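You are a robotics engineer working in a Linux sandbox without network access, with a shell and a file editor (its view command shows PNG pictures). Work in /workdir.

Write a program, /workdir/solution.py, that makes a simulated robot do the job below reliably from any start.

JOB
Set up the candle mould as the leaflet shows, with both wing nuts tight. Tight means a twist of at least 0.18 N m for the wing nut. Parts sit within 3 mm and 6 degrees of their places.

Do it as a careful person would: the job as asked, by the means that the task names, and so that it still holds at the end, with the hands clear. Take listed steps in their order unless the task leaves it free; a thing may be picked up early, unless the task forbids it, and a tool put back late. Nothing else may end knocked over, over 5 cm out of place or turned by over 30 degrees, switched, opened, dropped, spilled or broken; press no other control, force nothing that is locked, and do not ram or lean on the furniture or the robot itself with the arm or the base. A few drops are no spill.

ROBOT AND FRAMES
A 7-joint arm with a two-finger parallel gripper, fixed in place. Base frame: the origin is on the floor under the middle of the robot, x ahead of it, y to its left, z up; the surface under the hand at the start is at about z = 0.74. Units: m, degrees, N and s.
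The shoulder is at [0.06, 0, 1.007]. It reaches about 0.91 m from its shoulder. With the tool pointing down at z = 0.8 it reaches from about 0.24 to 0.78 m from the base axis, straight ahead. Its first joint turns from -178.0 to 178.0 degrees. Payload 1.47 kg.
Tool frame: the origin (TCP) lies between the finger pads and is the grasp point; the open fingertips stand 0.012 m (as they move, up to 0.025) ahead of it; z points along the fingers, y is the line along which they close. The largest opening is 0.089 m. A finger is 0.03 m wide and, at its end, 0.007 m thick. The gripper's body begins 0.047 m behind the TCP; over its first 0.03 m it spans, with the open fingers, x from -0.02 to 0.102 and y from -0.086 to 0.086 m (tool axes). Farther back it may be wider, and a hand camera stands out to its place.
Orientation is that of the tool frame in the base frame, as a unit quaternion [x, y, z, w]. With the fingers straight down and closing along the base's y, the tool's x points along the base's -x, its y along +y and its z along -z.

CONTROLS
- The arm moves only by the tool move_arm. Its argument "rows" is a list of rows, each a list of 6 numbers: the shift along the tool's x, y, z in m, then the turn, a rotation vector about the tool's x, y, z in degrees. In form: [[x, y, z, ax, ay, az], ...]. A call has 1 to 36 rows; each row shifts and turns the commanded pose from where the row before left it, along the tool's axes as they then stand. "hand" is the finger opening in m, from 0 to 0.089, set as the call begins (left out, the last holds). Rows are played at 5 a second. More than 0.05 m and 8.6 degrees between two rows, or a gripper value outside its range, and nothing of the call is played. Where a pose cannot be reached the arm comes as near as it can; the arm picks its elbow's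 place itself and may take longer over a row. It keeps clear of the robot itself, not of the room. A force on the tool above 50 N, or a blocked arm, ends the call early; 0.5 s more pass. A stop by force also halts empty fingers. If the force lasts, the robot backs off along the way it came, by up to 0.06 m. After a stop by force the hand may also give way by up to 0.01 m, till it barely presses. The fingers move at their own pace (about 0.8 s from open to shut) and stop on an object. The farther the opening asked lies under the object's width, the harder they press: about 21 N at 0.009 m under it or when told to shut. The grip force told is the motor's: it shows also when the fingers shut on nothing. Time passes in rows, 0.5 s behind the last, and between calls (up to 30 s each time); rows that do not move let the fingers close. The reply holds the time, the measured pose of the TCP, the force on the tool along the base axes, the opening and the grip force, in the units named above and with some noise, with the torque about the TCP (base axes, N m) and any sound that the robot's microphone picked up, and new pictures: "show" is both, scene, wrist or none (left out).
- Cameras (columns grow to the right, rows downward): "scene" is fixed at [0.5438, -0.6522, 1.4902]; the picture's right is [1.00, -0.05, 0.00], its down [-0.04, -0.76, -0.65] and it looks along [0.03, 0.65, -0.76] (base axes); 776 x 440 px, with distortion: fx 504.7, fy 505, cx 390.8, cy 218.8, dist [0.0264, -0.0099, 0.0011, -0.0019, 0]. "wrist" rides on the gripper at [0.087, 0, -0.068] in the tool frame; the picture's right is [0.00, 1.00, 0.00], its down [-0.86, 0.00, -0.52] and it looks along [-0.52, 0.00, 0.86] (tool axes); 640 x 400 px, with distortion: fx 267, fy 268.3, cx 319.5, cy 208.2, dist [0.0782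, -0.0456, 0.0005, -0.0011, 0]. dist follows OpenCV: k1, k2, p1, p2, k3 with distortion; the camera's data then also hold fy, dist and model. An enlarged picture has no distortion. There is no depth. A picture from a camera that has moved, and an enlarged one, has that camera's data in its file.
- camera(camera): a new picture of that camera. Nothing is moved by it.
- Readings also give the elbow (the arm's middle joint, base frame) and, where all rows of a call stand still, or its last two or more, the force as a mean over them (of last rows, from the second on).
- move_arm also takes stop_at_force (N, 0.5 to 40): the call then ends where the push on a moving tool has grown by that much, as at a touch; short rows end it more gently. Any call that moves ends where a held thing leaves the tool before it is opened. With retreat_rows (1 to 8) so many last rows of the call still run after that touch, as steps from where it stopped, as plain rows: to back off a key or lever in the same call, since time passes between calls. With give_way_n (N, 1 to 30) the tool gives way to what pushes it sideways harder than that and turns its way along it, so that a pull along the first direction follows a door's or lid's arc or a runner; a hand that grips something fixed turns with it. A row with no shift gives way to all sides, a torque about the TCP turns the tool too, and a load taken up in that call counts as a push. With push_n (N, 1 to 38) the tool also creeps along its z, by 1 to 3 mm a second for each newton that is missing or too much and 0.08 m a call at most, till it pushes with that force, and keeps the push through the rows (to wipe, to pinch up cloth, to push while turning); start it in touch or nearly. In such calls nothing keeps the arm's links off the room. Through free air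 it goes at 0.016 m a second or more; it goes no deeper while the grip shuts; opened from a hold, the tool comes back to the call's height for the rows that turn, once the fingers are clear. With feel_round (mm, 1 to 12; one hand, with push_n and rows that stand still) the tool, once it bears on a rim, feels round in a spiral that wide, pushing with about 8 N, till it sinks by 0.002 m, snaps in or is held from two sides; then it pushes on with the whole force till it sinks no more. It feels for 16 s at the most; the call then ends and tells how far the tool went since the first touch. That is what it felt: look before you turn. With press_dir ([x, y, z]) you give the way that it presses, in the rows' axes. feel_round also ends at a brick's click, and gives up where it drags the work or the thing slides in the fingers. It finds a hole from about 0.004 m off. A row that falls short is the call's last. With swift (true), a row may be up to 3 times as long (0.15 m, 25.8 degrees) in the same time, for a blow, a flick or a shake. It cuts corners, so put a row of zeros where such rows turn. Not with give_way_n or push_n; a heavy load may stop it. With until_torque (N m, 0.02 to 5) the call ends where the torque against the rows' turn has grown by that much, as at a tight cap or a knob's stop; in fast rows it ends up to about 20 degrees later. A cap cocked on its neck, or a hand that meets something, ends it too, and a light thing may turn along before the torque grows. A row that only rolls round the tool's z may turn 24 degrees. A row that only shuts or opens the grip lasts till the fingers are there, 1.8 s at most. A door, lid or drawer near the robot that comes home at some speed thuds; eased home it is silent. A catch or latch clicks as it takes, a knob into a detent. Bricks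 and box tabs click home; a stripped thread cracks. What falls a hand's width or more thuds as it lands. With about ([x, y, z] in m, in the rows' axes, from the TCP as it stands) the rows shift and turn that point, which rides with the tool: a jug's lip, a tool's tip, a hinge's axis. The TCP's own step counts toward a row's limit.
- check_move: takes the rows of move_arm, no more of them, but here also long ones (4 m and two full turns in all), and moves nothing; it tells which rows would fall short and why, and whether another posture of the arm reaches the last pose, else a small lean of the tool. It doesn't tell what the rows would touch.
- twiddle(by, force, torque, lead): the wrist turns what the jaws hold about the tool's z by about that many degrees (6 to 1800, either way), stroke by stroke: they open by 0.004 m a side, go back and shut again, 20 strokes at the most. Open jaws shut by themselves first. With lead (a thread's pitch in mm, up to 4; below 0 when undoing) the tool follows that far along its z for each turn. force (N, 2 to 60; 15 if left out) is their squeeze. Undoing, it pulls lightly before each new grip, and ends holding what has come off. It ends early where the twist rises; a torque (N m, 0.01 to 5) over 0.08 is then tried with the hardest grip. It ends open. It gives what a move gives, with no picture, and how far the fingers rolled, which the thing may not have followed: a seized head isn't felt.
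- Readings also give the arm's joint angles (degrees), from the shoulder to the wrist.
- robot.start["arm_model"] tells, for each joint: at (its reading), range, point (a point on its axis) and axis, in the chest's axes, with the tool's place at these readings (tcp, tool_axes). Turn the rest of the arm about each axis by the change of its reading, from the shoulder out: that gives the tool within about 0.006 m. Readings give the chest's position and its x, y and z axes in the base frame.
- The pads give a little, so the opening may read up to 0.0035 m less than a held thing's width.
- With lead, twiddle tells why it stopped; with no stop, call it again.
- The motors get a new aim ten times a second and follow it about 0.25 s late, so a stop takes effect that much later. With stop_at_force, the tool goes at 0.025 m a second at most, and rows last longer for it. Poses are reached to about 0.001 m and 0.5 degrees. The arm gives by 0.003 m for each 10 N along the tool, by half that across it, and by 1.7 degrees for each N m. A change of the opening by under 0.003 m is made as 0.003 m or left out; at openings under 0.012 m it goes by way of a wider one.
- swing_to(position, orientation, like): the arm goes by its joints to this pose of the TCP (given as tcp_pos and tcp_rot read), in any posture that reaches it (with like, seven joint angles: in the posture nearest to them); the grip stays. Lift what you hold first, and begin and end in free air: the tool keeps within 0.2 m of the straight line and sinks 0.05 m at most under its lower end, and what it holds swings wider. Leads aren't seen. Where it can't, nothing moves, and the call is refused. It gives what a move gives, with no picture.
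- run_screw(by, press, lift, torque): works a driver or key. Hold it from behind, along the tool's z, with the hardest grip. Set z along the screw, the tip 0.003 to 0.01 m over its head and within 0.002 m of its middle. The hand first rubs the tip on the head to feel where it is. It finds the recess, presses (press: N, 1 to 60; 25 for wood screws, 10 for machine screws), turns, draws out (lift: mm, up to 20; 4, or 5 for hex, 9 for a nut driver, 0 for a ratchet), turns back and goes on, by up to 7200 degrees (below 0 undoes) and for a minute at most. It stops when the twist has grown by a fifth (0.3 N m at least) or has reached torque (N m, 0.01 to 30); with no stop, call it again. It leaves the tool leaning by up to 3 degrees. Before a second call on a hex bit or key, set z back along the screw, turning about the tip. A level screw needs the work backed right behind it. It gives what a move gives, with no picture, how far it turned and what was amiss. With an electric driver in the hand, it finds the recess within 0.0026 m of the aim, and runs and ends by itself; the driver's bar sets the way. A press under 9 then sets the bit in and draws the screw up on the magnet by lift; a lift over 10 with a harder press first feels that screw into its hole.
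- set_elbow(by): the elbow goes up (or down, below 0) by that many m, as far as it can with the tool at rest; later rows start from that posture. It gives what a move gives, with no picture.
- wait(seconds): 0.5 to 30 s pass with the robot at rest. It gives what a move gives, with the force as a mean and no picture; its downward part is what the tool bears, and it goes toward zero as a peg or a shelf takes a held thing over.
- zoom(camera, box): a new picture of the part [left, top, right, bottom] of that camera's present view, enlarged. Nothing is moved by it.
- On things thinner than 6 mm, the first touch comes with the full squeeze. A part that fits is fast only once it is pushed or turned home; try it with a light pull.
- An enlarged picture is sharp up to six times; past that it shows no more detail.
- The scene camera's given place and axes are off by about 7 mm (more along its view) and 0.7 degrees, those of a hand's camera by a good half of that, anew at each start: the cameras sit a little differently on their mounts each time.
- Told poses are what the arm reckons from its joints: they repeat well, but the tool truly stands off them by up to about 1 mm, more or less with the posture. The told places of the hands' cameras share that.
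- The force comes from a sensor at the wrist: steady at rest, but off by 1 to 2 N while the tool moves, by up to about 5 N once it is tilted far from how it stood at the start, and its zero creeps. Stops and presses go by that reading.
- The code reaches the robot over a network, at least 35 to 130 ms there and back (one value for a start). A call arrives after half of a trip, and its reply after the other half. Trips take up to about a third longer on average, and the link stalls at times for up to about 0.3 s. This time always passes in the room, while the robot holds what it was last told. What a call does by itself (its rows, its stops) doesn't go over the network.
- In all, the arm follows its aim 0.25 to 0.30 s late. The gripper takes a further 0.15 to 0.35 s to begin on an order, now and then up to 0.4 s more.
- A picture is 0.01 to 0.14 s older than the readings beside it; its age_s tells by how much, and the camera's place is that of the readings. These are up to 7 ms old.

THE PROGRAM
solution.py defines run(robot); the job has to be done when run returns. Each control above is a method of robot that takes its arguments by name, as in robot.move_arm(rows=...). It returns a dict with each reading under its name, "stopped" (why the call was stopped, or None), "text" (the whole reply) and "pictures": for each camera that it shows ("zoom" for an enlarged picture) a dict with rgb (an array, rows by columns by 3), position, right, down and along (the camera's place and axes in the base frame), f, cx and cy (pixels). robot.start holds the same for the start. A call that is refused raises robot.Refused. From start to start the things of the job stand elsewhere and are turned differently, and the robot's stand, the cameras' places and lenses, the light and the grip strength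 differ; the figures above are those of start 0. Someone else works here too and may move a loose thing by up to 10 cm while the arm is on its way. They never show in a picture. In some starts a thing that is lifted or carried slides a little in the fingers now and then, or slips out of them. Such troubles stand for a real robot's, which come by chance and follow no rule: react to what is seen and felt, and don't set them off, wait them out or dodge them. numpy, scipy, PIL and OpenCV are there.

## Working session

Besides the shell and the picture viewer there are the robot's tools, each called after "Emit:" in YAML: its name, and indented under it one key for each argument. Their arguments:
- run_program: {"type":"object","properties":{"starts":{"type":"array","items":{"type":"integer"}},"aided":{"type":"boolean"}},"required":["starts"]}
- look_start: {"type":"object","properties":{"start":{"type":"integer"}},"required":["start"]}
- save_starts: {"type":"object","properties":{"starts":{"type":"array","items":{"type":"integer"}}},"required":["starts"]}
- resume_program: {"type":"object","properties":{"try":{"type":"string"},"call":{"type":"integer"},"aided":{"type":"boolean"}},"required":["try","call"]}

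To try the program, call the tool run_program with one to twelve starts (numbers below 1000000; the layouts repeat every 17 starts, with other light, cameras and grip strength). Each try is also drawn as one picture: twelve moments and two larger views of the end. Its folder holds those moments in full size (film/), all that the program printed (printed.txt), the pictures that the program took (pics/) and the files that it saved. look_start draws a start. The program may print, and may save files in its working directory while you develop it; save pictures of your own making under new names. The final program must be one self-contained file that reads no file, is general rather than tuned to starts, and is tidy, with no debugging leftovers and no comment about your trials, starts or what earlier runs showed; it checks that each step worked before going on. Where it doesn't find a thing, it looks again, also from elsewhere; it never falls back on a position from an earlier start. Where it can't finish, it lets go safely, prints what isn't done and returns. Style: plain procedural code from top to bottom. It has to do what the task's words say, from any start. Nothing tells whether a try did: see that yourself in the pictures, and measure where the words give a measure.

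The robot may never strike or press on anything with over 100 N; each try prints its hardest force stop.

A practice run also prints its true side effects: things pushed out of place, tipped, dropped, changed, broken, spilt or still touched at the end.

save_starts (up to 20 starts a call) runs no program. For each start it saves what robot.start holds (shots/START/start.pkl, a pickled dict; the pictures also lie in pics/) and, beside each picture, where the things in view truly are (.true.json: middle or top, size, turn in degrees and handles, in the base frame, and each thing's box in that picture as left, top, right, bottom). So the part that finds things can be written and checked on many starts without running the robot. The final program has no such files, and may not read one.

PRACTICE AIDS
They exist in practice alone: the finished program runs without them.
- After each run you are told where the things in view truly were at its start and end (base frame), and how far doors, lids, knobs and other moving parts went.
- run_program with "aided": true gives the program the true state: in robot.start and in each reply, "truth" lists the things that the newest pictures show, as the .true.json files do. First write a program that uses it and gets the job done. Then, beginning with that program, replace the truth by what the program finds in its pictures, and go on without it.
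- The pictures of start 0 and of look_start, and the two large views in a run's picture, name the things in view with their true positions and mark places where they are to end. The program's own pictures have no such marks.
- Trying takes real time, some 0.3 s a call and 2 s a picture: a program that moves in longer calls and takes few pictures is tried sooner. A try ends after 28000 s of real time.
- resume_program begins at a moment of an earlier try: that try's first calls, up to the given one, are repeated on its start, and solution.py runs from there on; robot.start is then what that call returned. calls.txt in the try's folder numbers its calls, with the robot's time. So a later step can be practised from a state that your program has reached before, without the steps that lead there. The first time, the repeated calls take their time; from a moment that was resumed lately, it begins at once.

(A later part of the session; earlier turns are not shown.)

```bash
cd /workdir && cat src/c_motion.py src/d_plan.py
```

```text
# ---------------------------------------------------------------- the arm's posture and room

def posture(T):
    """The arm with its elbow up at the tool poses T: its stretch, its last three joints, elbow and wrist."""
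    x, z, tcp = T[..., :3, 0], T[..., :3, 2], T[..., :3, 3] - SHOULDER
    offset = unit(np.cross(z, np.cross(UP, tcp)))
    for _ in range(6):
        wrist = tcp - 0.247 * z - 0.076 * offset
        stretch, out = norm(wrist, axis=-1, keepdims=True), unit(wrist)
        side = unit(np.cross(UP, out))
        along = np.minimum((0.2977 ** 2 - 0.3512 ** 2 + stretch ** 2) / (2 * stretch), 0.2977)
        elbow = along * out + np.sqrt(np.maximum(0.2977 ** 2 - along ** 2, 0)) * np.cross(out, side)
        forearm = unit(unit(wrist - elbow) + 0.226 * np.cross(side, unit(wrist - elbow)))
        hinge = unit(np.cross(forearm, z))
        settled = (offset * np.cross(z, hinge)).sum(-1)
        offset = unit(offset + 2 * np.cross(z, hinge))
    return dict(stretch=stretch[..., 0], swivel=angle(side, hinge, forearm), bend=settled * angle(forearm, z, hinge),
                roll=angle(offset, x, z), elbow=elbow + SHOULDER, wrist=wrist + SHOULDER)


def strain(T):
    """How awkward the tool poses are for the arm; 100 or more where it cannot take them."""
    arm = posture(T)
    shares = [(arm['stretch'] - 0.58) / 0.065, (0.33 - arm['stretch']) / 0.1, abs(arm['swivel']) / 125,
              (35 - arm['bend'] + np.minimum(abs(arm['swivel']), 45) / 6) / 29, abs(arm['roll']) / 160]
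    return sum(np.maximum(share, 0) ** 4 + 100 * (share > 1) for share in shares)


def height_map(margin, *but):
    """The tops of all things over a grid on the table, widened by margin.
    The base and the block count at their last places while they are being looked for."""
    heights = np.zeros((360, 500), np.float32)
    sought = [(MODELS[name], t['last']) for name, t in THINGS.items()
              if not t['onto'] and t['pose'] is None and t['last'] is not None]
    for m, pose in covering(*but) + sought:
        P = apply(pose, m['fine'])
        np.maximum.at(heights, map_cells(P), P[:, 2])
    size = 2 * round(margin / MAP_CELL) + 1
    return cv2.dilate(heights, cv2.getStructuringElement(cv2.MORPH_ELLIPSE, (size, size)))


def map_cells(P):
    return (np.clip(P[..., 0] / MAP_CELL, 0, 359).astype(int),
            np.clip(P[..., 1] / MAP_CELL + 250, 0, 499).astype(int))


def load_points():
    """Points on the thing in the hand, in the tool frame: a list of one set or of none."""
    held = S['held']
    return [apply(held['pose'], MODELS[THINGS[held['name']]['kind']]['coarse'])] if held else []


def body_points(T, width, load=()):
    """Points on the hand, on its load (given in the tool frame) and under the forearm, for each pose."""
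    arm = posture(T)
    spine = [arm['wrist'] + t * (arm['elbow'] - arm['wrist']) for t in np.arange(0, 0.7, 0.07)]
    spine += [arm['wrist'] + t * (T[:, :3, 3] - 0.247 * T[:, :3, 2] - arm['wrist']) for t in (0.33, 0.67, 1)]
    under = [(x, y, -np.sqrt(0.058 ** 2 - x * x - y * y)) for x in np.arange(-4, 5) * 0.0125
             for y in np.arange(-4, 5) * 0.0125 if np.hypot(x, y) < 0.058]
    forearm = (np.stack(spine, 1)[:, :, None] + under).reshape(len(T), -1, 3)
    return np.hstack([apply(T, np.vstack([hand_model(width)['coarse'], *load])), forearm])


def crowding(P, maps):
    """How near each set of points comes to the things; 100 or more where it would touch one."""
    cells, cost = map_cells(P), 0
    for heights, above, weight in zip(maps, (-0.0007, 0.005, 0.012), (100, 1.5, 0.5)):
        count = (P[..., 2] < heights[cells] + above).sum(-1)
        cost = cost + weight * count ** 0.25
    return cost


def room(*but):
    return [height_map(margin, *but) for margin in (0.004, 0.008, 0.02)]


# ---------------------------------------------------------------- moving

def keep(reply):
    S['reply'], S['width'] = reply, reply['gripper_width']
    S['tool'] = shift(*reply['tcp_pos']) @ turn(*Rotation.from_quat(reply['tcp_rot']).as_rotvec(degrees=True))


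def follow(path, **options):
    """Moves the tool through the poses; returns why it stopped early, or None."""
    for first in range(0, len(path), 36):
        poses = [S['aim'], *path[first:first + 36]]
        steps = [inv(a) @ b for a, b in zip(poses, poses[1:])]
        keep(S['robot'].move_arm(rows=[[*T[:3, 3].tolist(), *rotvec(T).tolist()] for T in steps], **options))
        stop = S['reply']['stopped'] or next((key for key in S['reply'] if 'out of reach' in key), None)
        S['aim'] = S['tool'] if stop else poses[-1]
        if stop and 'left the tool' in stop:
            keep(S['robot'].wait(seconds=1))
        if stop:
            return stop
    return None


def line(start, goal, step=0.03, degrees=7.0):
    spin = rotvec(inv(start) @ goal)
    way = goal[:3, 3] - start[:3, 3]
    count = int(max(1, np.ceil(norm(way) / step), np.ceil(norm(spin) / degrees)))
    return [placed(start @ turn(*spin * t), start[:3, 3] + way * t) for t in np.arange(1, count + 1) / count]


def glide(path, **options):
    """Moves through free air and comes to rest; the reading then trims the commanded pose's estimate."""
    stop = follow([*path, path[-1]], **options)
    check_grip()
    if stop:
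        if 'out of reach' in stop:
            unwind()
        raise RuntimeError('the arm was stopped on its way: ' + stop)
    error = inv(S['aim']) @ S['tool']
    gain = 0.15 if norm(error[:3, 3]) < 0.002 and norm(rotvec(error)) < 1.5 else 1.0
    S['aim'] = S['aim'] @ shift(*gain * error[:3, 3]) @ turn(*gain * rotvec(error))


def swing_home():
    keep(S['robot'].swing_to(position=HOME[:3, 3].tolist(), orientation=[1, 0, 0, 0], like=[0, 0, 0, 100, 0, 78, 0]))
    S['aim'] = S['tool']


def unwind():
    """Lifts the hand clear, rolling it off its joint's end, and gives the arm its plain posture again."""
    roll = S['reply']['joint angles'][6]
    high = placed(S['aim'] @ turn(z=-roll / 4 * (abs(roll) > 165)), [*S['aim'][:2, 3], HOME[2, 3]])
    follow(within_reach(np.array(line(S['aim'], high))))
    swing_home()


def sink(depth, force, step=0.002, out=UP):
    """Lowers the tool, against the direction out, by depth at most, till it pushes with that force.
    Tells whether it met something."""
    start = S['aim']
    stop = follow(line(start, shift(*-depth * out) @ start, step), stop_at_force=force)
    gone = S['tool'][:3, 3] - start[:3, 3]
    if stop and norm(np.cross(gone, out)) < 0.003:
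        S['aim'] = shift(*(gone @ out) * out) @ start
    return bool(stop)


def rise(height, step=0.02, out=UP, **options):
    glide(within_reach(np.array(line(S['aim'], shift(*height * out) @ S['aim'], step))), **options)


def set_hand(width):
    follow([S['aim']] * 2, hand=float(width))


def check_grip():
    """Raises if the thing in the hand has left it."""
    if S['held'] and S['width'] < S['held']['grip']['shut'] + 0.0012:
        name = S['held']['name']
        THINGS[name]['last'], S['held'] = S['tool'] @ S['held']['pose'], None
        raise RuntimeError(f'the {name} slipped out of the fingers')


def within_reach(path):
    """Draws those poses toward the shoulder for which the arm is too short."""
    for _ in range(3):
        excess = np.maximum(posture(path)['stretch'] - 0.6455, 0)
        path[:, :2, 3] -= excess[:, None] * unit(path[:, :2, 3] - SHOULDER[:2])
    return path


def polar(T):
    """A tool pose as azimuth, radius and height about the shoulder, its lean there, and its roll."""
    heading = azimuth(T[:3, 3])
    local = turn(z=-heading) @ T
    lean = unit(np.cross(-UP, local[:3, 2])) * tilt(local @ turn(x=180))
    roll = rotvec(inv(turn(*lean) @ turn(x=180)) @ local)[2]
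    return np.array([heading, norm(T[:2, 3] - SHOULDER[:2]), T[2, 3], *lean[:2], roll])


def from_polar(heading, radius, height, lean_x, lean_y, roll):
    return (shift(*SHOULDER[:2], height) @ turn(z=heading) @ shift(x=radius) @ turn(lean_x, lean_y)
            @ turn(x=180) @ turn(z=roll))


def sweep(a, b, lane=()):
    """Tool poses round the shoulder from one polar pose to another, by way of the lane's corners."""
    corners = np.array([a[:2], *lane, b[:2]])
    legs = norm(np.diff(corners, axis=0) * [np.radians(corners[:, 1].max()), 1], axis=1)
    along, change = np.cumsum([0, *legs + 1e-6]), b - a
    spin = norm([*change[3:5], abs(change[5]) + abs(change[0])])
    t = np.linspace(0, 1, 1 + int(np.ceil(max(along[-1] / 0.035, spin / 7.5))))
    poses = a + t[:, None] * change
    poses[:, :2] = np.column_stack([np.interp(t * along[-1], along, c) for c in corners.T])
    path = within_reach(np.array([from_polar(*pose) for pose in poses]))
    return path @ np.array([turn(z=np.clip(roll, -159, 159) - roll) for roll in posture(path)['roll']])


def track(goal, load, heights):
    """The way to the goal as seen from above: it rolls the way that the last joint allows,
    and takes a load round other things rather than over them."""
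    a, ends = polar(S['aim']), [polar(goal) + [0, 0, 0, 0, 0, winding] for winding in (0, 360, -360)]
    b = min(ends, key=lambda b: ((abs(np.diff(posture(sweep(a, b))['roll'])) > 180).sum(), abs(b[5] - a[5])))
    if not load:
        return sweep(a, b)
    paths = [sweep(a, b)] + [sweep(a, b, [(heading, radius), (b[0], radius)])
                             for heading in np.linspace(a[0], b[0], 3) for radius in np.arange(0.33, 0.8, 0.04)]
    over = [(heights[map_cells(apply(path[1:], load[0]))] > 0).mean(1) ** 0.5 for path in paths]
    return paths[np.argmin([norm(np.diff(path[:, :3, 3], axis=0), axis=1) @ (1 + 5 * share) + 0.003 * strain(path).sum()
                            for path, share in zip(paths, over)])]


def route(goal, width):
    """The way up, and the way on over all things and down to the goal.
    A load is lifted no sooner than need be, and has room to slide in the fingers."""
    start, load, heights = S['aim'], load_points(), height_map(0.024)
    path = track(goal, load, heights)
    straight = path[:, 2, 3].copy()
    path[:, 2, 3] = straight.min()
    for _ in range(3):
        P = body_points(within_reach(path), width, load)
        lack = (np.maximum(heights[map_cells(P)] + 0.008 * len(load), S['table']) + 0.02 - P[..., 2]).max(1)
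        path[:, 2, 3] = np.minimum(path[:, 2, 3] + np.maximum(lack, 0), max(1.15, start[2, 3]))
    level = maximum_filter1d(path[:, 2, 3], 3)
    if load:
        level[[0, -1]] = np.maximum(level[[0, -1]], straight[[0, -1]])
        path[:, 2, 3] = np.minimum(np.maximum.accumulate(level), np.maximum.accumulate(level[::-1])[::-1])
    else:
        path[:, 2, 3] = np.maximum(straight, level.max())
    poses = [placed(start, [*start[:2, 3], path[0, 2, 3]]), *path[1:-1],
             placed(goal, [*goal[:2, 3], path[-1, 2, 3]]), goal]
    onward = [T for a, b in zip(poses, poses[1:]) if abs(a - b).max() > 1e-6 for T in line(a, b, 0.04, 8.2)]
    return within_reach(np.array(line(start, poses[0]))), within_reach(np.array(onward or [goal]))


def travel(goal, hand=None):
    """Takes the tool to the goal; the opening changes and the elbow is raised once the hand is clear.
    With the hand empty, an arm that is drifting toward the ends of its joints is unwound first."""
    if not S['held'] and (np.abs(S['reply']['joint angles'])[[0, 2, 4]] > [120, 82, 140]).any():
        unwind()
    up, onward = route(goal, max(S['width'], hand or 0))
    sag = posture(S['aim'])['elbow'][2] - S['reply']['elbow'][2]
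    if sag < 0.012 and (hand is None or abs(hand - S['width']) < 0.003):
        glide([*up, *onward])
        return
    if norm(up[-1][:3, 3] - S['aim'][:3, 3]) > 0.001:
        glide(up)
    if sag >= 0.012:
        keep(S['robot'].set_elbow(by=float(sag) + 0.01))
    glide([*onward, *[goal] * (5 - len(onward))], **({} if hand is None else dict(hand=hand)))


# ---------------------------------------------------------------- choosing grips

def grip(point, heading, pitch, width, depth, aside=0, skew=0, cost=0.0, use='move'):
    """A grip in the thing's frame: the point lies depth behind the fingertips and aside of the pads' middle.
    With a final grip the thing can be put into its place; the others serve to move or turn it first."""
    pose = (shift(*np.array(point) / 1000) @ turn(z=heading) @ turn(y=pitch) @ turn(x=180 + skew)
            @ shift(-aside / 1000, 0, depth / 1000 - reach_of_tips(width / 1000)))
    margin = 7 if use == 'spare' else 10.5 if width == 40 else 16
    return dict(pose=pose, width=width / 1000, open=min(88.5, width + margin) / 1000,
                shut=0.0 if use == 'spare' else max(0, width - 12) / 1000, skew=skew, cost=cost, use=use)


def prism_grips(kind):
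    n, grips = SIDES[kind.split()[0]], []
    for heading in range(0, 360, 180 // n if n <= 6 else 15):
        corners = n <= 6 and heading % (360 // n) != 0
        width = 46 / np.cos(np.pi / n) if corners else 46
        if 'tube' in kind:
            grips += [grip((0, 0, 72), heading, pitch, width, depth, cost=3 * corners + (22 - depth) / 8,
                           use='final' if not corners and abs(pitch) <= 20 and depth > 6 else 'move')
                      for pitch, depth in product([*range(-60, 61, 5), *range(-130, 131, 20)], (22, 14, 6))]
            grips += [grip((0, 0, z), heading, side * pitch, width, depth, cost=3 * corners + (38 - depth) / 8 + more)
                      for (z, more), side, pitch, depth in product(((50, 0), (30, 0), (12, 2)), (-1, 1),
                                                                   range(30, 151, 15), (14, 6))]
            continue
        grips += [grip((0, 0, 10.5), heading, pitch, width, depth, aside,
                       cost=3 * corners + abs(aside) / 16 + (14 - depth) / 10)
                  for pitch in range(-180, 180, 10) for depth, aside in ((14, 0), (6, 0), (5, 7), (5, -7))]
        for pitch, aside in product((-10, -5, 0, 5, 10), (-9, -5, 0, 5, 9)):
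            lean = np.sin(np.radians(pitch))
            if not corners and (n <= 6 or abs(aside) < 9):
                grips.append(grip((0, 0, 13), heading, pitch, width, 10.3 - 15 * abs(lean) + aside * lean, aside,
                                  cost=abs(pitch) / 10 + abs(aside) / 9, use='final'))
    return grips


def grips_for(kind):
    if kind == 'bridge':
        grips = [grip((x, 0, 8 + abs(skew) / 5), heading, pitch, 20, 5 - abs(skew) / 8, 8 * np.sign(pitch), skew,
                      cost=abs(x) / 40 + abs(skew) / 7, use='final' if x == pitch == skew == 0 else 'move')
                 for x, heading, pitch, skew in product((0, -35, 35), (0, 180), range(-30, 31, 10),
                                                        (0, -5, 5, -10, 10, -15, 15))]
        on_edge = [grip((0, 0, 10), heading, 0, 14, 5.5, use='spare') for heading in (0, 180)]
        return grips + [dict(g, pose=shift(z=0.007) @ turn(x=side) @ g['pose']) for g in on_edge for side in (-90, 90)]
    if kind == 'pin':
        return ([grip((0, 0, 82), heading, pitch, 4.8, 16, cost=abs(pitch) / 20, use='final')
                 for heading, pitch in product(range(0, 360, 15), range(-45, 21, 5))]
                + [grip((0, 0, z), heading, side * pitch, 4.8, 3.5, -side * aside,
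                        cost=abs(pitch - 95) / 30 + abs(z - 62) / 25, use='final' if side < 0 and z > 40 else 'move')
                   for z, heading, side in product((30, 48, 62, 80), range(0, 360, 15), (-1, 1))
                   for pitch, aside in ((60, 11.5), (65, 11), (75, 9), (85, 5), (95, 0), (105, -5), (120, -11))])
    if kind == 'nut':
        grips = [grip((0, 0, 12), heading, side * pitch, 40, depth, -side * aside,
                      cost=cost + 2 * (side > 0), use='final' if aside >= 0 else 'move')
                 for heading, side in product((-90, 90), (-1, 1))
                 for pitch, depth, aside, cost in ((0, 9, 0, 0), (20, 5, 0, 1), (60, 5, 8, 1), (70, 5, 6, 0),
                                                   (80, 5, 9, 0.5), (87, 5, 7, 1), (89, 5, -5, 0))]
        return grips + [grip((0, 0, 12), heading, side * (90 + lean), 40, 5.5 - abs(lean) / 40,
                             side * np.clip(lean * 0.6, -9, 9), skew, cost=abs(skew) / 3)
                        for heading, side, lean, skew in product((-90, 90), (-1, 1), range(-40, 51, 10),
                                                                 (0, -4, 4, -8, 8))]
    return prism_grips(kind)


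def long_way(P):
    """The heading along which points spread the most."""
    x, y = np.linalg.svd(P[:, :2] - P[:, :2].mean(0), full_matrices=False)[2][0]
    return np.degrees(np.arctan2(y, x))


def spare_grips(name):
    """Level pinches on any part of a thing that lies awkwardly, in the base frame.
    A pinch is good if the pads meet the thing opposite each other, well inside their edges and near its middle."""
    m, grips = MODELS[THINGS[name]['kind']], []
    P = 1000 * apply(THINGS[name]['pose'], m['fine'][::1 + len(m['fine']) // 3000])
    middle, step = P.mean(0), 180 * m['radius']
    for heading, pitch in product(long_way(P) + np.arange(0, 360, 15), range(-50, 51, 10)):
        axes = turn(z=heading) @ turn(y=pitch)
        Q = apply(inv(axes), P - middle)
        for along in np.arange(Q[:, 0].min() - 8, Q[:, 0].max() + 8, step):
            strip = Q[abs(Q[:, 0] - along) < 15]
            for tip in strip[:, 2].max() - np.array([6, 9, 12, 16, 22]):
                part = strip[strip[:, 2] > tip]
                low, high = part[:, 1].min(), part[:, 1].max()
                touch = np.array([part[part[:, 1] < low + 1].mean(0), part[part[:, 1] > high - 1].mean(0)])
                askew = np.ptp(touch, axis=0) @ [1, 0, 2]
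                hold = min(15 - abs(touch[:, 0] - along).max(), touch[:, 2].min() - tip)
                if 3 < high - low < 78 and askew < 26 and hold > 2:
                    grips.append(grip(middle + apply(axes, np.array([along, (low + high) / 2, tip])), heading, pitch,
                                      3 * np.ceil((high - low) / 3), 0, use='spare',
                                      cost=askew / 5 + abs(touch[:, 0].mean()) / 20 + 12 / hold + 2))
    return grips + [dict(g, open=min(0.0885, g['open'] + 0.008), cost=g['cost'] - 2) for g in grips]


def lowest(tools, grip):
    """The height of the open or shut hand's lowest point; its body counts with a margin."""
    corners = np.vstack([hand_model(grip[state])['corners'] for state in ('width', 'open')])
    return (apply(tools, corners)[..., 2] - 0.1 * np.maximum(0, -corners[:, 2])).min(-1)


def way_out(tool, grip):
    """The direction in which the hand leaves a grip: upward or, from a spare one, backward."""
    return -tool[:3, 2] if grip['use'] == 'spare' else UP


def floor_of(name):
    return max(S['table'], corners_of(name)[:, 2].min() - 0.0005)


def pick_options(name, maps, spare=False):
    """The usable grips on the thing where it is, the easiest first; none lifts it into the bridge.
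    A nut that has rolled onto one wing is taken with level fingers, which must reach down to that wing."""
    kind, pose, misses = (THINGS[name][key] for key in ('kind', 'pose', 'misses'))
    if 'grips' not in MODELS[kind]:
        MODELS[kind]['grips'] = grips_for(kind)
    rolled = np.degrees(np.arctan(pose[2, 0] / pose[2, 1])) if kind == 'nut' and abs(pose[2, 1]) > 0.8 else 0
    frame, family = shift(z=-abs(rolled) / 8000) @ pose @ turn(z=-0.96 * rolled), MODELS[kind]['grips']
    if spare:
        frame, family = np.eye(4), spare_grips(name)
    options, roof = [], height_map(0.004, name, *THINGS.keys() - {'bridge'})
    for alike in sorted({(g['width'], g['open'], g['use']) for g in family}):
        grips = [g for g in family if (g['width'], g['open'], g['use']) == alike]
        tools = frame @ np.array([g['pose'] for g in grips])
        lift = np.maximum(0, floor_of(name) + (0 if kind in ('nut', 'pin') else 0.0015) - lowest(tools, grips[0]))
        tools[:, 2, 3] += lift
        lean = 180 - tilt(tools)
        cost = (np.array([g['cost'] for g in grips]) + strain(tools) + (lean / 35) ** 2
                + (800 + 250 * abs(rolled)) * lift + misses * np.random.default_rng(misses).random(len(grips))
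                + 100 * ((lean > 62) | (lift > 0.003 - abs(rolled) / 10000) | (abs(tools[:, 2, 1]) > 0.45)))
        order, usable = np.argsort(cost)[:(cost < 100).sum()], []
        while len(order) and len(usable) < 6:
            some, order = order[:500], order[500:]
            away = np.array([shift(*0.05 * way_out(tool, grips[0])) for tool in tools[some]])
            cost[some] += (np.max([crowding(body_points(T, grips[0]['open']), maps)
                                   for T in (tools[some], away @ tools[some])], axis=0)
                           + crowding(apply(away @ pose, MODELS[kind]['coarse']), [roof]))
            usable += [dict(grips[i], pose=inv(pose) @ tools[i], cost=cost[i]) for i in some if cost[i] < 100]
        options += usable
    return sorted(options, key=lambda g: g['cost'])


def plan_insertion(name, options, maps):
    """The easiest final grip, with the way round that the thing is to sit."""
    thing, plans, bare = THINGS[name], [], [height_map(0, name)]
    period = {'pin': 15, 'nut': 15}.get(thing['kind'], MODELS[thing['kind']]['period'])
    seats = np.array([thing['at'] @ turn(z=yaw) for yaw in range(0, 360, period)])
    for option in [g for g in options if g['use'] == 'final']:
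        if any(plan['total'] <= option['cost'] for plan in plans):
            break
        tools = thing['short'] @ THINGS[thing['onto']]['pose'] @ seats @ option['pose']
        cost = (strain(tools) + crowding(body_points(tools, option['open']), maps)
                + crowding(body_points(tools, option['width']), bare))
        if cost.min() < 100:
            plans.append(dict(option, seat=seats[np.argmin(cost)], total=option['cost'] + cost.min()))
    return min(plans, key=lambda plan: plan['total'], default=None)


def clearance(name):
    """Over the table's grid, the distance to the nearest thing but this one."""
    return cv2.distanceTransform((height_map(0, name) == 0).astype(np.uint8), cv2.DIST_L2, 5) * MAP_CELL


def free_spots(name):
    """A few clear places on the table within easy reach."""
    P = np.array([apply(turn(z=heading), np.array([radius, 0, 0])) + [*SHOULDER[:2], S['table']]
                  for heading, radius in product(range(-48, 49, 6), (0.36, 0.41, 0.46, 0.51, 0.56, 0.61))])
    P = P[P[:, 0] > 0.38]
    score = (np.minimum(clearance(name)[map_cells(P)], 0.15) - 0.05 * norm(P - THINGS[name]['last'][:3, 3], axis=1)
             - 0.2 * abs(norm(P[:, :2] - SHOULDER[:2], axis=1) - 0.48))
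    return P[np.argsort(-score)[:4]]


def ways_to_lie(name, option):
    """Turns in which the thing may be set down with this grip, each with a cost. A nut is best stood on its foot,
    or so nearly that it rights itself. From a spare grip a thing is set down as it lay; only a bridge on its edge
    and a nut on its wings are tipped, so that they fall over."""
    kind, tool = THINGS[name]['kind'], option['pose']
    if option['use'] == 'spare':
        pose = THINGS[name]['last']
        tip = {'bridge': 50 * (abs(pose[2, 2]) < 0.6), 'nut': 30 * (pose[2, 2] < -0.8)}.get(kind, 0)
        return [(pose @ turn(x=degrees), 0) for degrees in {-tip, tip}]
    lies = {'pin': {95.2: 0}, 'nut': {0: 0, 15: 1, 30: 2, 90: 14}, 'bridge': {0: 0}}.get(kind, {0: 0, 90: 8})
    level = turn(z=angle(tool[:3, 1] * [1, 1, 0], np.array([0, -1, 0]), UP))
    return [(turn(y=pitch) @ level, cost) for tip, cost in lies.items() for pitch in {-tip, tip}]


def plan_move(name, options, maps):
    """The easiest way to set the thing down at a free spot, so that it is easier to take from there."""
    m, spots, ways, plans = MODELS[THINGS[name]['kind']], free_spots(name), [], []
    for option in options:
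        for rest, cost in ways_to_lie(name, option):
            rest = placed(rest, (0, 0, 0))
            rest = placed(rest, [*-apply(rest, m['middle'])[:2], -apply(rest, m['V'])[:, 2].min()])
            tool = rest @ option['pose']
            if option['use'] == 'spare':
                rest[2, 3] -= min(0, lowest(tool, option))
            if tilt(tool) > 118 and lowest(rest @ option['pose'], option) > -0.001:
                ways.append((option['cost'] + cost + ((180 - tilt(tool)) / 35) ** 2, option, rest))
    for tried, (cost, option, rest) in enumerate(sorted(ways, key=lambda way: way[0])):
        if tried >= (12 if plans else 60):
            break
        poses = np.array([shift(*p) @ turn(z=azimuth(p) + yaw) @ rest for p in spots for yaw in range(0, 360, 30)])
        tools, load = poses @ option['pose'], [apply(inv(option['pose']), m['coarse'])]
        cost = (cost + strain(tools) + crowding(body_points(tools, option['open'], load), maps)
                + 2 * abs((poses[:, :2, 2] * unit(poses[:, :2, 3] - SHOULDER[:2])).sum(1))
                + np.repeat(np.arange(len(spots)), 12) * 0.1)
        if cost.min() < 100:
            plans.append(dict(option, spot=poses[np.argmin(cost)], total=cost.min()))
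    return min(plans, key=lambda plan: plan['total'], default=None)


def plan_shove(name):
    """The easiest way to shove the thing into the open with the shut fingertips: the tool's pose behind it
    and its shift from there, or None."""
    P, middle = apply(THINGS[name]['pose'], MODELS[THINGS[name]['kind']]['coarse']), middle_of(name)
    bare, clear, maps, plans = height_map(0, name), clearance(name), (room(), room(name)), []
    hands = np.array([turn(*lean) @ turn(x=180) @ turn(z=roll) @ shift(z=-reach_of_tips(0))
                      for lean in product((0, -18, 18, -36, 36), (0, -20, 20)) for roll in range(0, 360, 90)])
    for heading in long_way(P) + np.arange(0, 360, 15):
        Q, ahead = apply(turn(z=-heading), P - middle), turn(z=heading)[:3, 0]
        Q = Q[abs(Q[:, 1]) < 0.012]
        rear = Q[Q[:, 0] < Q[:, 0].min() + 0.01].min(0)
        tools = shift(*middle + (rear[0] - 0.025) * ahead) @ turn(z=heading) @ hands
        tools[:, 2, 3] += (max(floor_of(name) + 0.003, middle[2] + rear[2]) - lowest(tools, dict(width=0, open=0)))
        cost = strain(tools) + crowding(body_points(tools, 0), maps[0]) + ((180 - tilt(tools)) / 35) ** 2
        for way in np.arange(0.02, 0.21, 0.02)[:, None] * ahead:
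            before, after = ((P[:, 2] < bare[map_cells(at)] - 0.002).mean() for at in (P, P + way))
            if cost.min() >= 100 or after > before + 0.03:
                break
            tools, cost = tools[cost < 100], cost[cost < 100]
            moved = shift(*way) @ tools
            cost = np.maximum(cost, strain(moved) + crowding(body_points(moved, 0), maps[1]))
            end = middle + way - 0.015 * ahead
            worth = 200 * min(clear[map_cells(end)], 0.06) - 30 * max(0.2, norm(end[:2] - [0.55, 0])) - 10 * norm(way)
            if cost.min() < 100 and norm(way) > 0.03:
                plans.append((cost.min() / 3 - worth, tools[np.argmin(cost)], way))
    return min(plans, key=lambda plan: plan[0])[1:] if plans else None


def plan_for(name):
    """Straight into its place if that is easy, else to a free spot first; None if neither will do.
    A spare grip is for when the usual ones do not reach it or keep missing it."""
    maps, thing = room(name), THINGS[name]
    options = pick_options(name, maps)
    plan = plan_insertion(name, options, maps)
    patience = 20 if thing['on'] or thing['moved'] else 8 if name in NUTS else 4
    if not plan or plan['cost'] > options[0]['cost'] + patience:
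        plan = plan_move(name, options, maps) or plan
    if not plan or thing['misses'] % 4 == 3:
        plan = plan_move(name, pick_options(name, maps, spare=True), maps) or plan
    return plan
```

```bash
cd /workdir && python3 mkres.py 034_start303 119 5 1 && sed -n 370,384p runs/034_start303/calls.txt | cut -c1-160
```

```text
call 382 None
370 759.8 s move_arm
371 761.8 s move_arm
372 767.9 s move_arm
373 768.0 s zoom
374 771.7 s move_arm
375 771.7 s zoom
376 775.0 s move_arm
377 778.1 s move_arm
378 779.6 s move_arm
379 781.1 s move_arm
380 782.7 s wait
381 786.3 s move_arm
382 786.3 s zoom
383 791.0 s move_arm
384 791.1 s zoom
```

Emit:
resume_program:
  try: "034_start303"
  call: 380
  aided: true

```text
start 303: the program ran to its end; ended at 878 s after 37 calls; force stops 0; side effects: none; picture: runs/036_start303/film.png
truly, at the start (base frame, m): round seal middle [0.58, -0.3, 0.752], turned -164.0 degrees; round mould tube middle [0.655, 0.342, 0.78], turned 164.0 degrees; wick pin middle [0.497, 0.195, 0.797], turned 61.0 degrees; square seal middle [0.489, 0.01, 0.752], turned -18.0 degrees; square mould tube middle [0.572, 0.183, 0.78], turned -168.0 degrees; wick pin middle [0.473, 0.152, 0.797], turned 61.0 degrees; six-sided seal middle [0.661, -0.261, 0.752], turned 36.0 degrees; six-sided mould tube middle [0.662, 0.189, 0.78], turned -120.0 degrees; wick pin middle [0.449, 0.108, 0.797], turned 61.0 degrees; wick bridge middle [0.716, -0.048, 0.747], turned -98.0 degrees; wing nut middle [0.367, -0.275, 0.748], turned -18.0 degrees; wing nut middle [0.491, -0.46, 0.748], turned -151.0 degrees; pin block middle [0.473, 0.152, 0.748], turned -119.0 degrees; mould base middle [0.605, -0.05, 0.81], turned -90.0 degrees
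truly, at the end (base frame, m): round seal middle [0.605, 0.019, 0.768], turned 123.0 degrees; round mould tube middle [0.605, 0.02, 0.811], turned -32.0 degrees; wick pin middle [0.604, -0.118, 0.821], turned -45.0 degrees; square seal middle [0.604, -0.05, 0.767], turned 90.0 degrees; square mould tube middle [0.604, -0.05, 0.811], turned -1.0 degrees; wick pin middle [0.604, -0.05, 0.821], turned 30.0 degrees; six-sided seal middle [0.604, -0.118, 0.767], turned -150.0 degrees; six-sided mould tube middle [0.604, -0.118, 0.811], turned 150.0 degrees; wick pin middle [0.605, 0.02, 0.821], turned -21.0 degrees; wick bridge middle [0.603, -0.051, 0.873], turned 90.0 degrees; wing nut middle [0.367, -0.275, 0.748], turned -18.0 degrees; wing nut middle [0.491, -0.46, 0.748], turned -151.0 degrees; mould base middle [0.604, -0.05, 0.81], turned -90.0 degrees; pin block middle [0.473, 0.151, 0.748], turned -119.0 degrees
trying again: the bridge does not sit right
(['bridge', 'first nut', 'second nut'], ['first nut', 'second nut'])
calls 37 pics 15 cpu 27 time 877.8 ['bridge', 'first nut', 'second nut'] [0, 0]
```

```bash
cd /workdir && cat runs/036_start303/log.txt | cut -c1-200 | tail -70; ls runs/036_start303/v
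```

```text
   1  782.7  > recover bridge
   3  787.3    < travel T[ 500.    0. 1050.] tilt180.0 yaw0.0 = None z1049.4 err[-0.2  0.2 -0.5] F[0.2, 0.2, -0.5] w0.0 g15.4 J[31, -8, -29, 111, -4, 76, 3]
   3  787.3    > seek bridge
   4  789.7      < travel T[583.5 -48.  973.4] tilt170.0 yaw-5.2 = None z973.2 err[ 0.  -0.4 -0.1] F[-0.2, 0.0, -0.4] w0.0 g15.9 J[27, 4, -33, 114, 3, 52, -2]
   6  794.4      < travel T[ 568.8 -185.8  921.9] tilt135.0 yaw74.8 = None z922.2 err[-0.   0.1  0.2] F[0.2, 0.2, -1.1] w0.0 g15.6 J[-15, 30, -27, 92, 52, 88, -132]
   8  802.3      < travel T[594.1  90.2 921.9] tilt135.0 yaw-85.2 = None z922.1 err[ 0.2 -0.3  0.1] F[0.5, -0.1, 0.7] w0.0 g16.4 J[76, 51, -69, 96, 3, 69, 97]
  11  803.6      elbow {'by': 0.07737640432163849} [48.7, 29.8, -28.2, 94.9, -30.1, 75.8, 119.7] [0.2009, 0.1229, 1.238]
  12  807.5      < travel T[507.1  68.6 909.1] tilt130.0 yaw-50.2 = None z908.4 err[ 0.1  0.1 -0.6] F[0.1, 0.2, 0.9] w0.0 g15.1 J[55, -1, -27, 138, -68, 54, 125]
  13  807.5      < hints [pic1 pic2 pic3 pic4] bridge arr = [[603.3 -51.1 872.7] [656.5 -53.9 750. ] [705.8 -38.1 740. ] [ 653.8 -178.1  740. ]] 
  14  827.4      < travel T[ 581.6  -49.1 1089.3] tilt170.0 yaw-5.4 = None z1089.6 err[ 0.2 -0.   0.2] F[-0.2, -0.1, 0.2] w0.0 g16.0 J[48, 1, -54, 98, 1, 70, -1]
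  16  831.9      < travel T[ 565.7 -188.2 1037.6] tilt135.0 yaw74.6 = None z1037.2 err[ 0.3 -0.2 -0.4] F[0.3, 0.2, -1.0] w0.0 g15.7 J[-5, 28, -44, 82, 56, 104, -125]
  17  831.9      refresh bridge pic6 share 0.84 d[-0.  -0.1  0.1] r[ 0.1 -0.1 -0. ] T[603.5 -50.1 865.5] tilt6.9 yaw-90.0 NOW [603.5 -50.1 865.5]
  17  831.9      < inspect bridge [603.3 -51.1 872.7] = True pic6 share 0.84 d[-0.  -0.1  0.1] r[ 0.1 -0.1 -0. ] T[603.5 -50.1 865.5] tilt6.9 yaw-90.0 -> T[603.5 -50.1 865.5] tilt6.9 yaw-90.0 TRUE [60
  18  841.6  < travel T[ 482.8 -120.1  973.2] tilt135.0 yaw29.7 = None z972.9 err[-0.1 -0.3 -0.3] F[0.1, -0.1, -0.2] w0.0 g16.0 J[11, -23, -37, 147, 43, 32, -89]
  20  847.1  < travel T[497.6  40.6 973.2] tilt135.0 yaw-40.3 = None z973.1 err[-0.2  0.2 -0.1] F[0.1, -0.4, 0.7] w0.0 g15.3 J[-37, -31, 52, 149, -25, 26, 77]
  21  847.1  refresh base pic8 share 0.75 d[-1.1 -0.2 -0. ] r[-0.  -0.  -0.3] T[603.7 -50.6 740.3] tilt0.1 yaw-90.5 NOW [603.7 -50.6 740.3]
  22  847.1  elbow {'by': 0.038674299540907724} [-10.0, -20.9, 26.3, 146.4, -50.2, 36.6, 94.4] [0.0039, 0.033, 1.2972]
  23  851.6  < travel T[543.6 -45.6 998.6] tilt160.0 yaw-5.4 = None z998.4 err[ 0.6 -0.2 -0.2] F[-0.3, 0.1, 0.3] w0.0 g15.9 J[4, -11, -9, 130, -3, 40, 2]
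  24  851.6  refresh base pic9 share 0.87 d[-0.5  0.1  0. ] r[-0.   0.   0.1] T[603.3 -50.6 740.3] tilt0.1 yaw-90.4 NOW [603.3 -50.6 740.3]
  24  851.6  refresh bridge pic9 share 0.91 d[ 1.1 -0.4  0.3] r[-0.   1.1  0.3] T[603.1 -50.6 865.7] tilt6.7 yaw-90.0 NOW [603.1 -50.6 865.7]
  24  851.6  refresh bridge pic9 share 0.92 d[ 0. -0.  0.] r[ 0. -0.  0.] T[603.1 -50.7 865.7] tilt6.8 yaw-90.0 NOW [603.1 -50.7 865.7]
  24  851.6  < look_over bridge = True [0.0005 0.0145 6.8653]
  25  856.3  < travel T[ 574.7 -154.4  962.2] tilt135.0 yaw74.6 = None z961.6 err[ 0.1  0.4 -0.5] F[0.2, -0.1, -1.0] w0.0 g15.3 J[-15, 23, -22, 94, 49, 87, -126]
  26  856.3  refresh base pic10 share 0.81 d[-0.2 -0.   0. ] r[-0.  0.  0.] T[603.1 -50.6 740.3] tilt0.1 yaw-90.4 NOW [603.1 -50.6 740.3]
  26  856.3  refresh bridge pic10 share 0.91 d[0.1 0.1 0.5] r[-0.4 -0.9 -0.2] T[603.  -50.6 866.2] tilt6.4 yaw-90.1 NOW [603.  -50.6 866.2]
  26  856.3  refresh bridge pic10 share 0.91 d[ 0.1 -0.   0.1] r[-0.1 -0.4 -0.1] T[603.  -50.6 866.3] tilt6.4 yaw-90.1 NOW [603.  -50.6 866.3]
  26  856.3  < look_over bridge = True [0.0003 0.0150 6.5394]
  27  860.9  < travel T[ 566.9  -48.  1007.9] tilt170.0 yaw-5.4 = None z1008.0 err[ 0.2 -0.1  0.1] F[0.0, 0.2, -0.2] w0.0 g15.9 J[13, -1, -19, 114, 0, 56, 0]
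  28  860.9  refresh base pic11 share 0.86 d[ 0.5 -0.1  0.1] r[-0.  -0.   0.1] T[603.6 -50.7 740.4] tilt0.1 yaw-90.4 NOW [603.6 -50.7 740.4]
  28  860.9  refresh bridge pic11 share 0.92 d[-0.3  0.1 -0.5] r[ 0.4 -0.   0.1] T[603.3 -50.6 865.8] tilt6.9 yaw-89.9 NOW [603.3 -50.6 865.8]
  28  860.9  refresh bridge pic11 share 0.92 d[-0.  0. -0.] r[ 0. -0. -0.] T[603.3 -50.6 865.8] tilt6.9 yaw-90.0 NOW [603.3 -50.6 865.8]
  28  860.9  < look_over bridge = True [0.0005 0.0145 6.9999]
  28  860.9  PRINT trying again: the bridge does not sit right
  29  864.4  < travel T[ 481.5 -120.3  973.3] tilt135.0 yaw29.7 = None z973.4 err[-0.2 -0.   0.1] F[0.0, 0.1, -0.2] w0.0 g15.6 J[25, -31, -50, 149, 28, 27, -79]
  31  864.4  elbow {'by': 0.036597666379980735} [-0.7, -21.1, -26.4, 146.6, 50.5, 36.7, -94.8] [-0.002, -0.0231, 1.2968]
  32  871.1  < travel T[496.4  40.5 973.3] tilt135.0 yaw-40.3 = None z972.6 err[ 0.5  0.  -0.6] F[0.2, 0.0, 0.7] w0.0 g15.0 J[-39, -33, 54, 149, -22, 25, 74]
  33  871.1  refresh base pic13 share 0.74 d[ 0.1  0.  -0. ] r[-0.  -0.  -0.2] T[603.7 -50.6 740.3] tilt0.1 yaw-90.6 NOW [603.7 -50.6 740.3]
  34  871.1  elbow {'by': 0.0436234515274414} [-10.7, -21.3, 27.0, 146.7, -50.3, 36.4, 94.4] [0.003, 0.0351, 1.297]
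  35  875.5  < travel T[581.6  17.  948.9] tilt175.0 yaw1.9 = None z948.8 err[-0.  -0.1 -0.1] F[-0.2, -0.2, -0.3] w0.0 g15.5 J[-6, 7, 8, 112, -1, 55, 0]
  36  875.5  refresh round seal pic14 share 0.53 d[-0.6  0.1  0.1] r[ 0.  0. -0.] T[605.   17.7 755.6] tilt0.1 yaw-80.5 NOW [605.   17.7 755.6]
  36  875.5  refresh round tube pic14 share 0.90 d[ 2.  -0.3 -0.6] r[-1.5 -1.6 -0.3] T[607.   17.1 771.5] tilt2.3 yaw-131.1 NOW [607.   17.1 771.5]
  36  875.5  refresh round tube pic14 share 0.90 d[0. 0. 0.] r[ 0.   0.  -0.5] T[607.1  17.1 771.5] tilt2.3 yaw-131.6 NOW [607.1  17.1 771.5]
  36  875.5  < look_over round tube = True [0.0022 -0.0001 2.2171]
  37  877.8  < travel T[ 500.    0. 1050.] tilt180.0 yaw0.0 = None z1050.0 err[-0.6 -0.6  0. ] F[0.0, 0.0, -0.4] w0.0596 g0.1 J[-7, -8, 6, 111, 0, 75, 0]
  37  877.8  PRINT (['bridge', 'first nut', 'second nut'], ['first nut', 'second nut'])
  37  877.8  PRINT calls 37 pics 15 cpu 27 time 877.8 ['bridge', 'first nut', 'second nut'] [0, 0]
000.jpg
001.jpg
002.jpg
003.jpg
004.jpg
005.jpg
006.jpg
007.jpg
008.jpg
009.jpg
010.jpg
011.jpg
012.jpg
013.jpg
014.jpg
```

View /workdir/runs/036_start303/film.png

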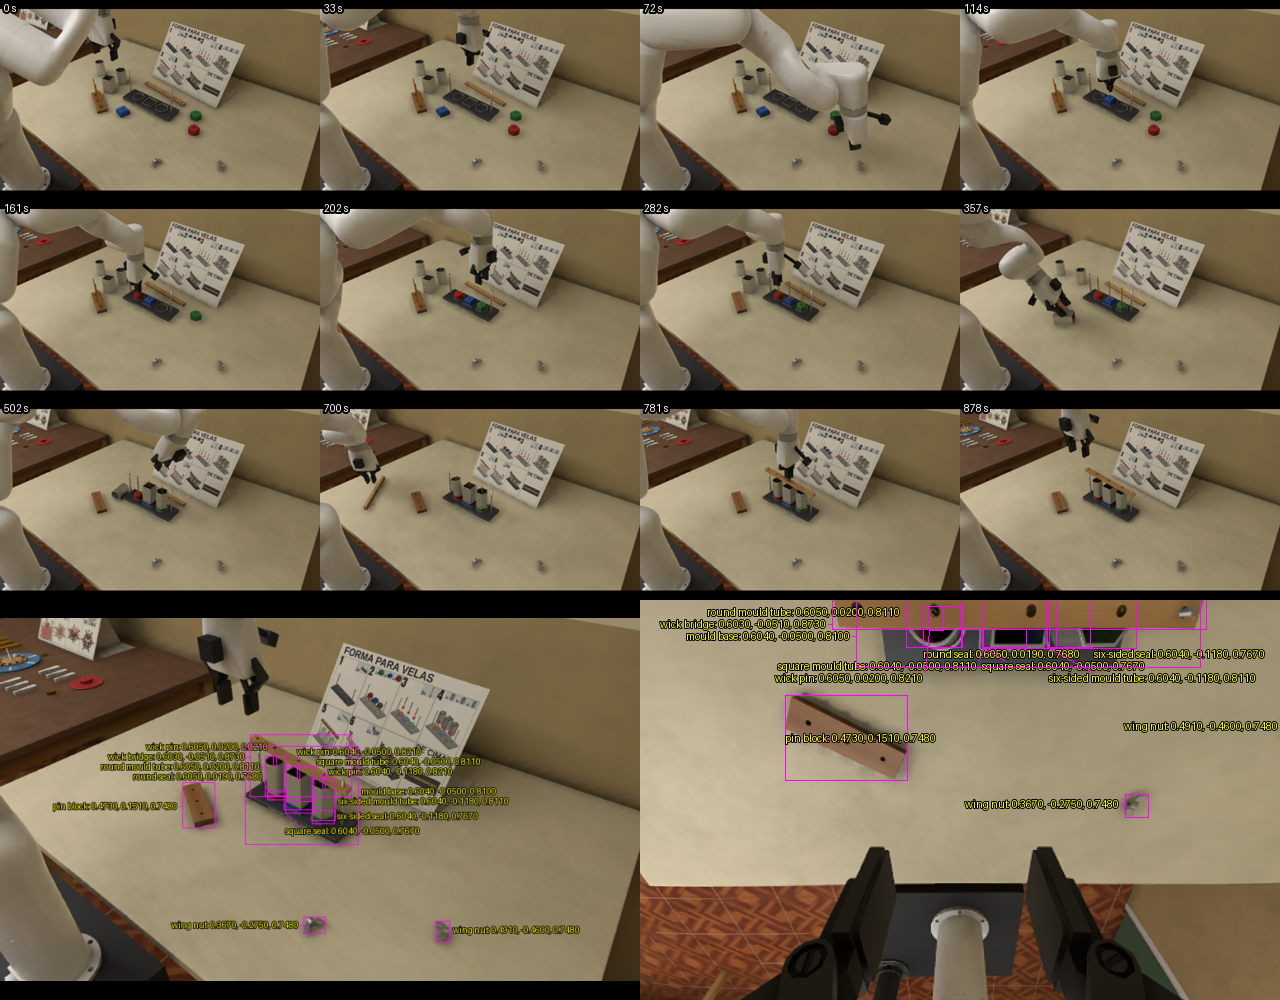

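```bash
cd /workdir && python3 mkres.py 034_start303 119 14 1
```

```text
call 382 None
```

Emit:
resume_program:
  try: "034_start303"
  call: 380
  aided: true

```text
start 303: the program ran to its end; ended at 1211 s after 144 calls; force stops 0; side effects: none; picture: runs/037_start303/film.png
truly, at the start (base frame, m): round seal middle [0.58, -0.3, 0.752], turned -164.0 degrees; round mould tube middle [0.655, 0.342, 0.78], turned 164.0 degrees; wick pin middle [0.497, 0.195, 0.797], turned 61.0 degrees; square seal middle [0.489, 0.01, 0.752], turned -18.0 degrees; square mould tube middle [0.572, 0.183, 0.78], turned -168.0 degrees; wick pin middle [0.473, 0.152, 0.797], turned 61.0 degrees; six-sided seal middle [0.661, -0.261, 0.752], turned 36.0 degrees; six-sided mould tube middle [0.662, 0.189, 0.78], turned -120.0 degrees; wick pin middle [0.449, 0.108, 0.797], turned 61.0 degrees; wick bridge middle [0.716, -0.048, 0.747], turned -98.0 degrees; wing nut middle [0.367, -0.275, 0.748], turned -18.0 degrees; wing nut middle [0.491, -0.46, 0.748], turned -151.0 degrees; pin block middle [0.473, 0.152, 0.748], turned -119.0 degrees; mould base middle [0.605, -0.05, 0.81], turned -90.0 degrees
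truly, at the end (base frame, m): round seal middle [0.604, 0.018, 0.768], turned 122.0 degrees; round mould tube middle [0.604, 0.019, 0.811], turned -33.0 degrees; wick pin middle [0.599, -0.118, 0.821], turned -46.0 degrees; square seal middle [0.602, -0.05, 0.767], turned 88.0 degrees; square mould tube middle [0.602, -0.051, 0.811], turned -2.0 degrees; wick pin middle [0.6, -0.051, 0.821], turned 29.0 degrees; six-sided seal middle [0.601, -0.118, 0.767], turned -151.0 degrees; six-sided mould tube middle [0.6, -0.118, 0.811], turned 149.0 degrees; wick pin middle [0.604, 0.019, 0.821], turned -22.0 degrees; wick bridge middle [0.596, -0.051, 0.872], turned 91.0 degrees; wing nut middle [0.367, -0.275, 0.748], turned -18.0 degrees; wing nut middle [0.491, -0.46, 0.748], turned -151.0 degrees; mould base middle [0.602, -0.05, 0.81], turned -92.0 degrees; pin block middle [0.473, 0.151, 0.748], turned -119.0 degrees
trying again: the bridge does not sit right
trying again: the bridge slipped out of the fingers
trying again: the bridge does not sit right
trying again: the bridge slipped out of the fingers
trying again: the bridge slipped out of the fingers
(['bridge', 'first nut', 'second nut'], ['first nut', 'second nut'])
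calls 144 pics 58 cpu 144 time 1211.0 ['bridge', 'first nut', 'second nut'] [0, 0]
```

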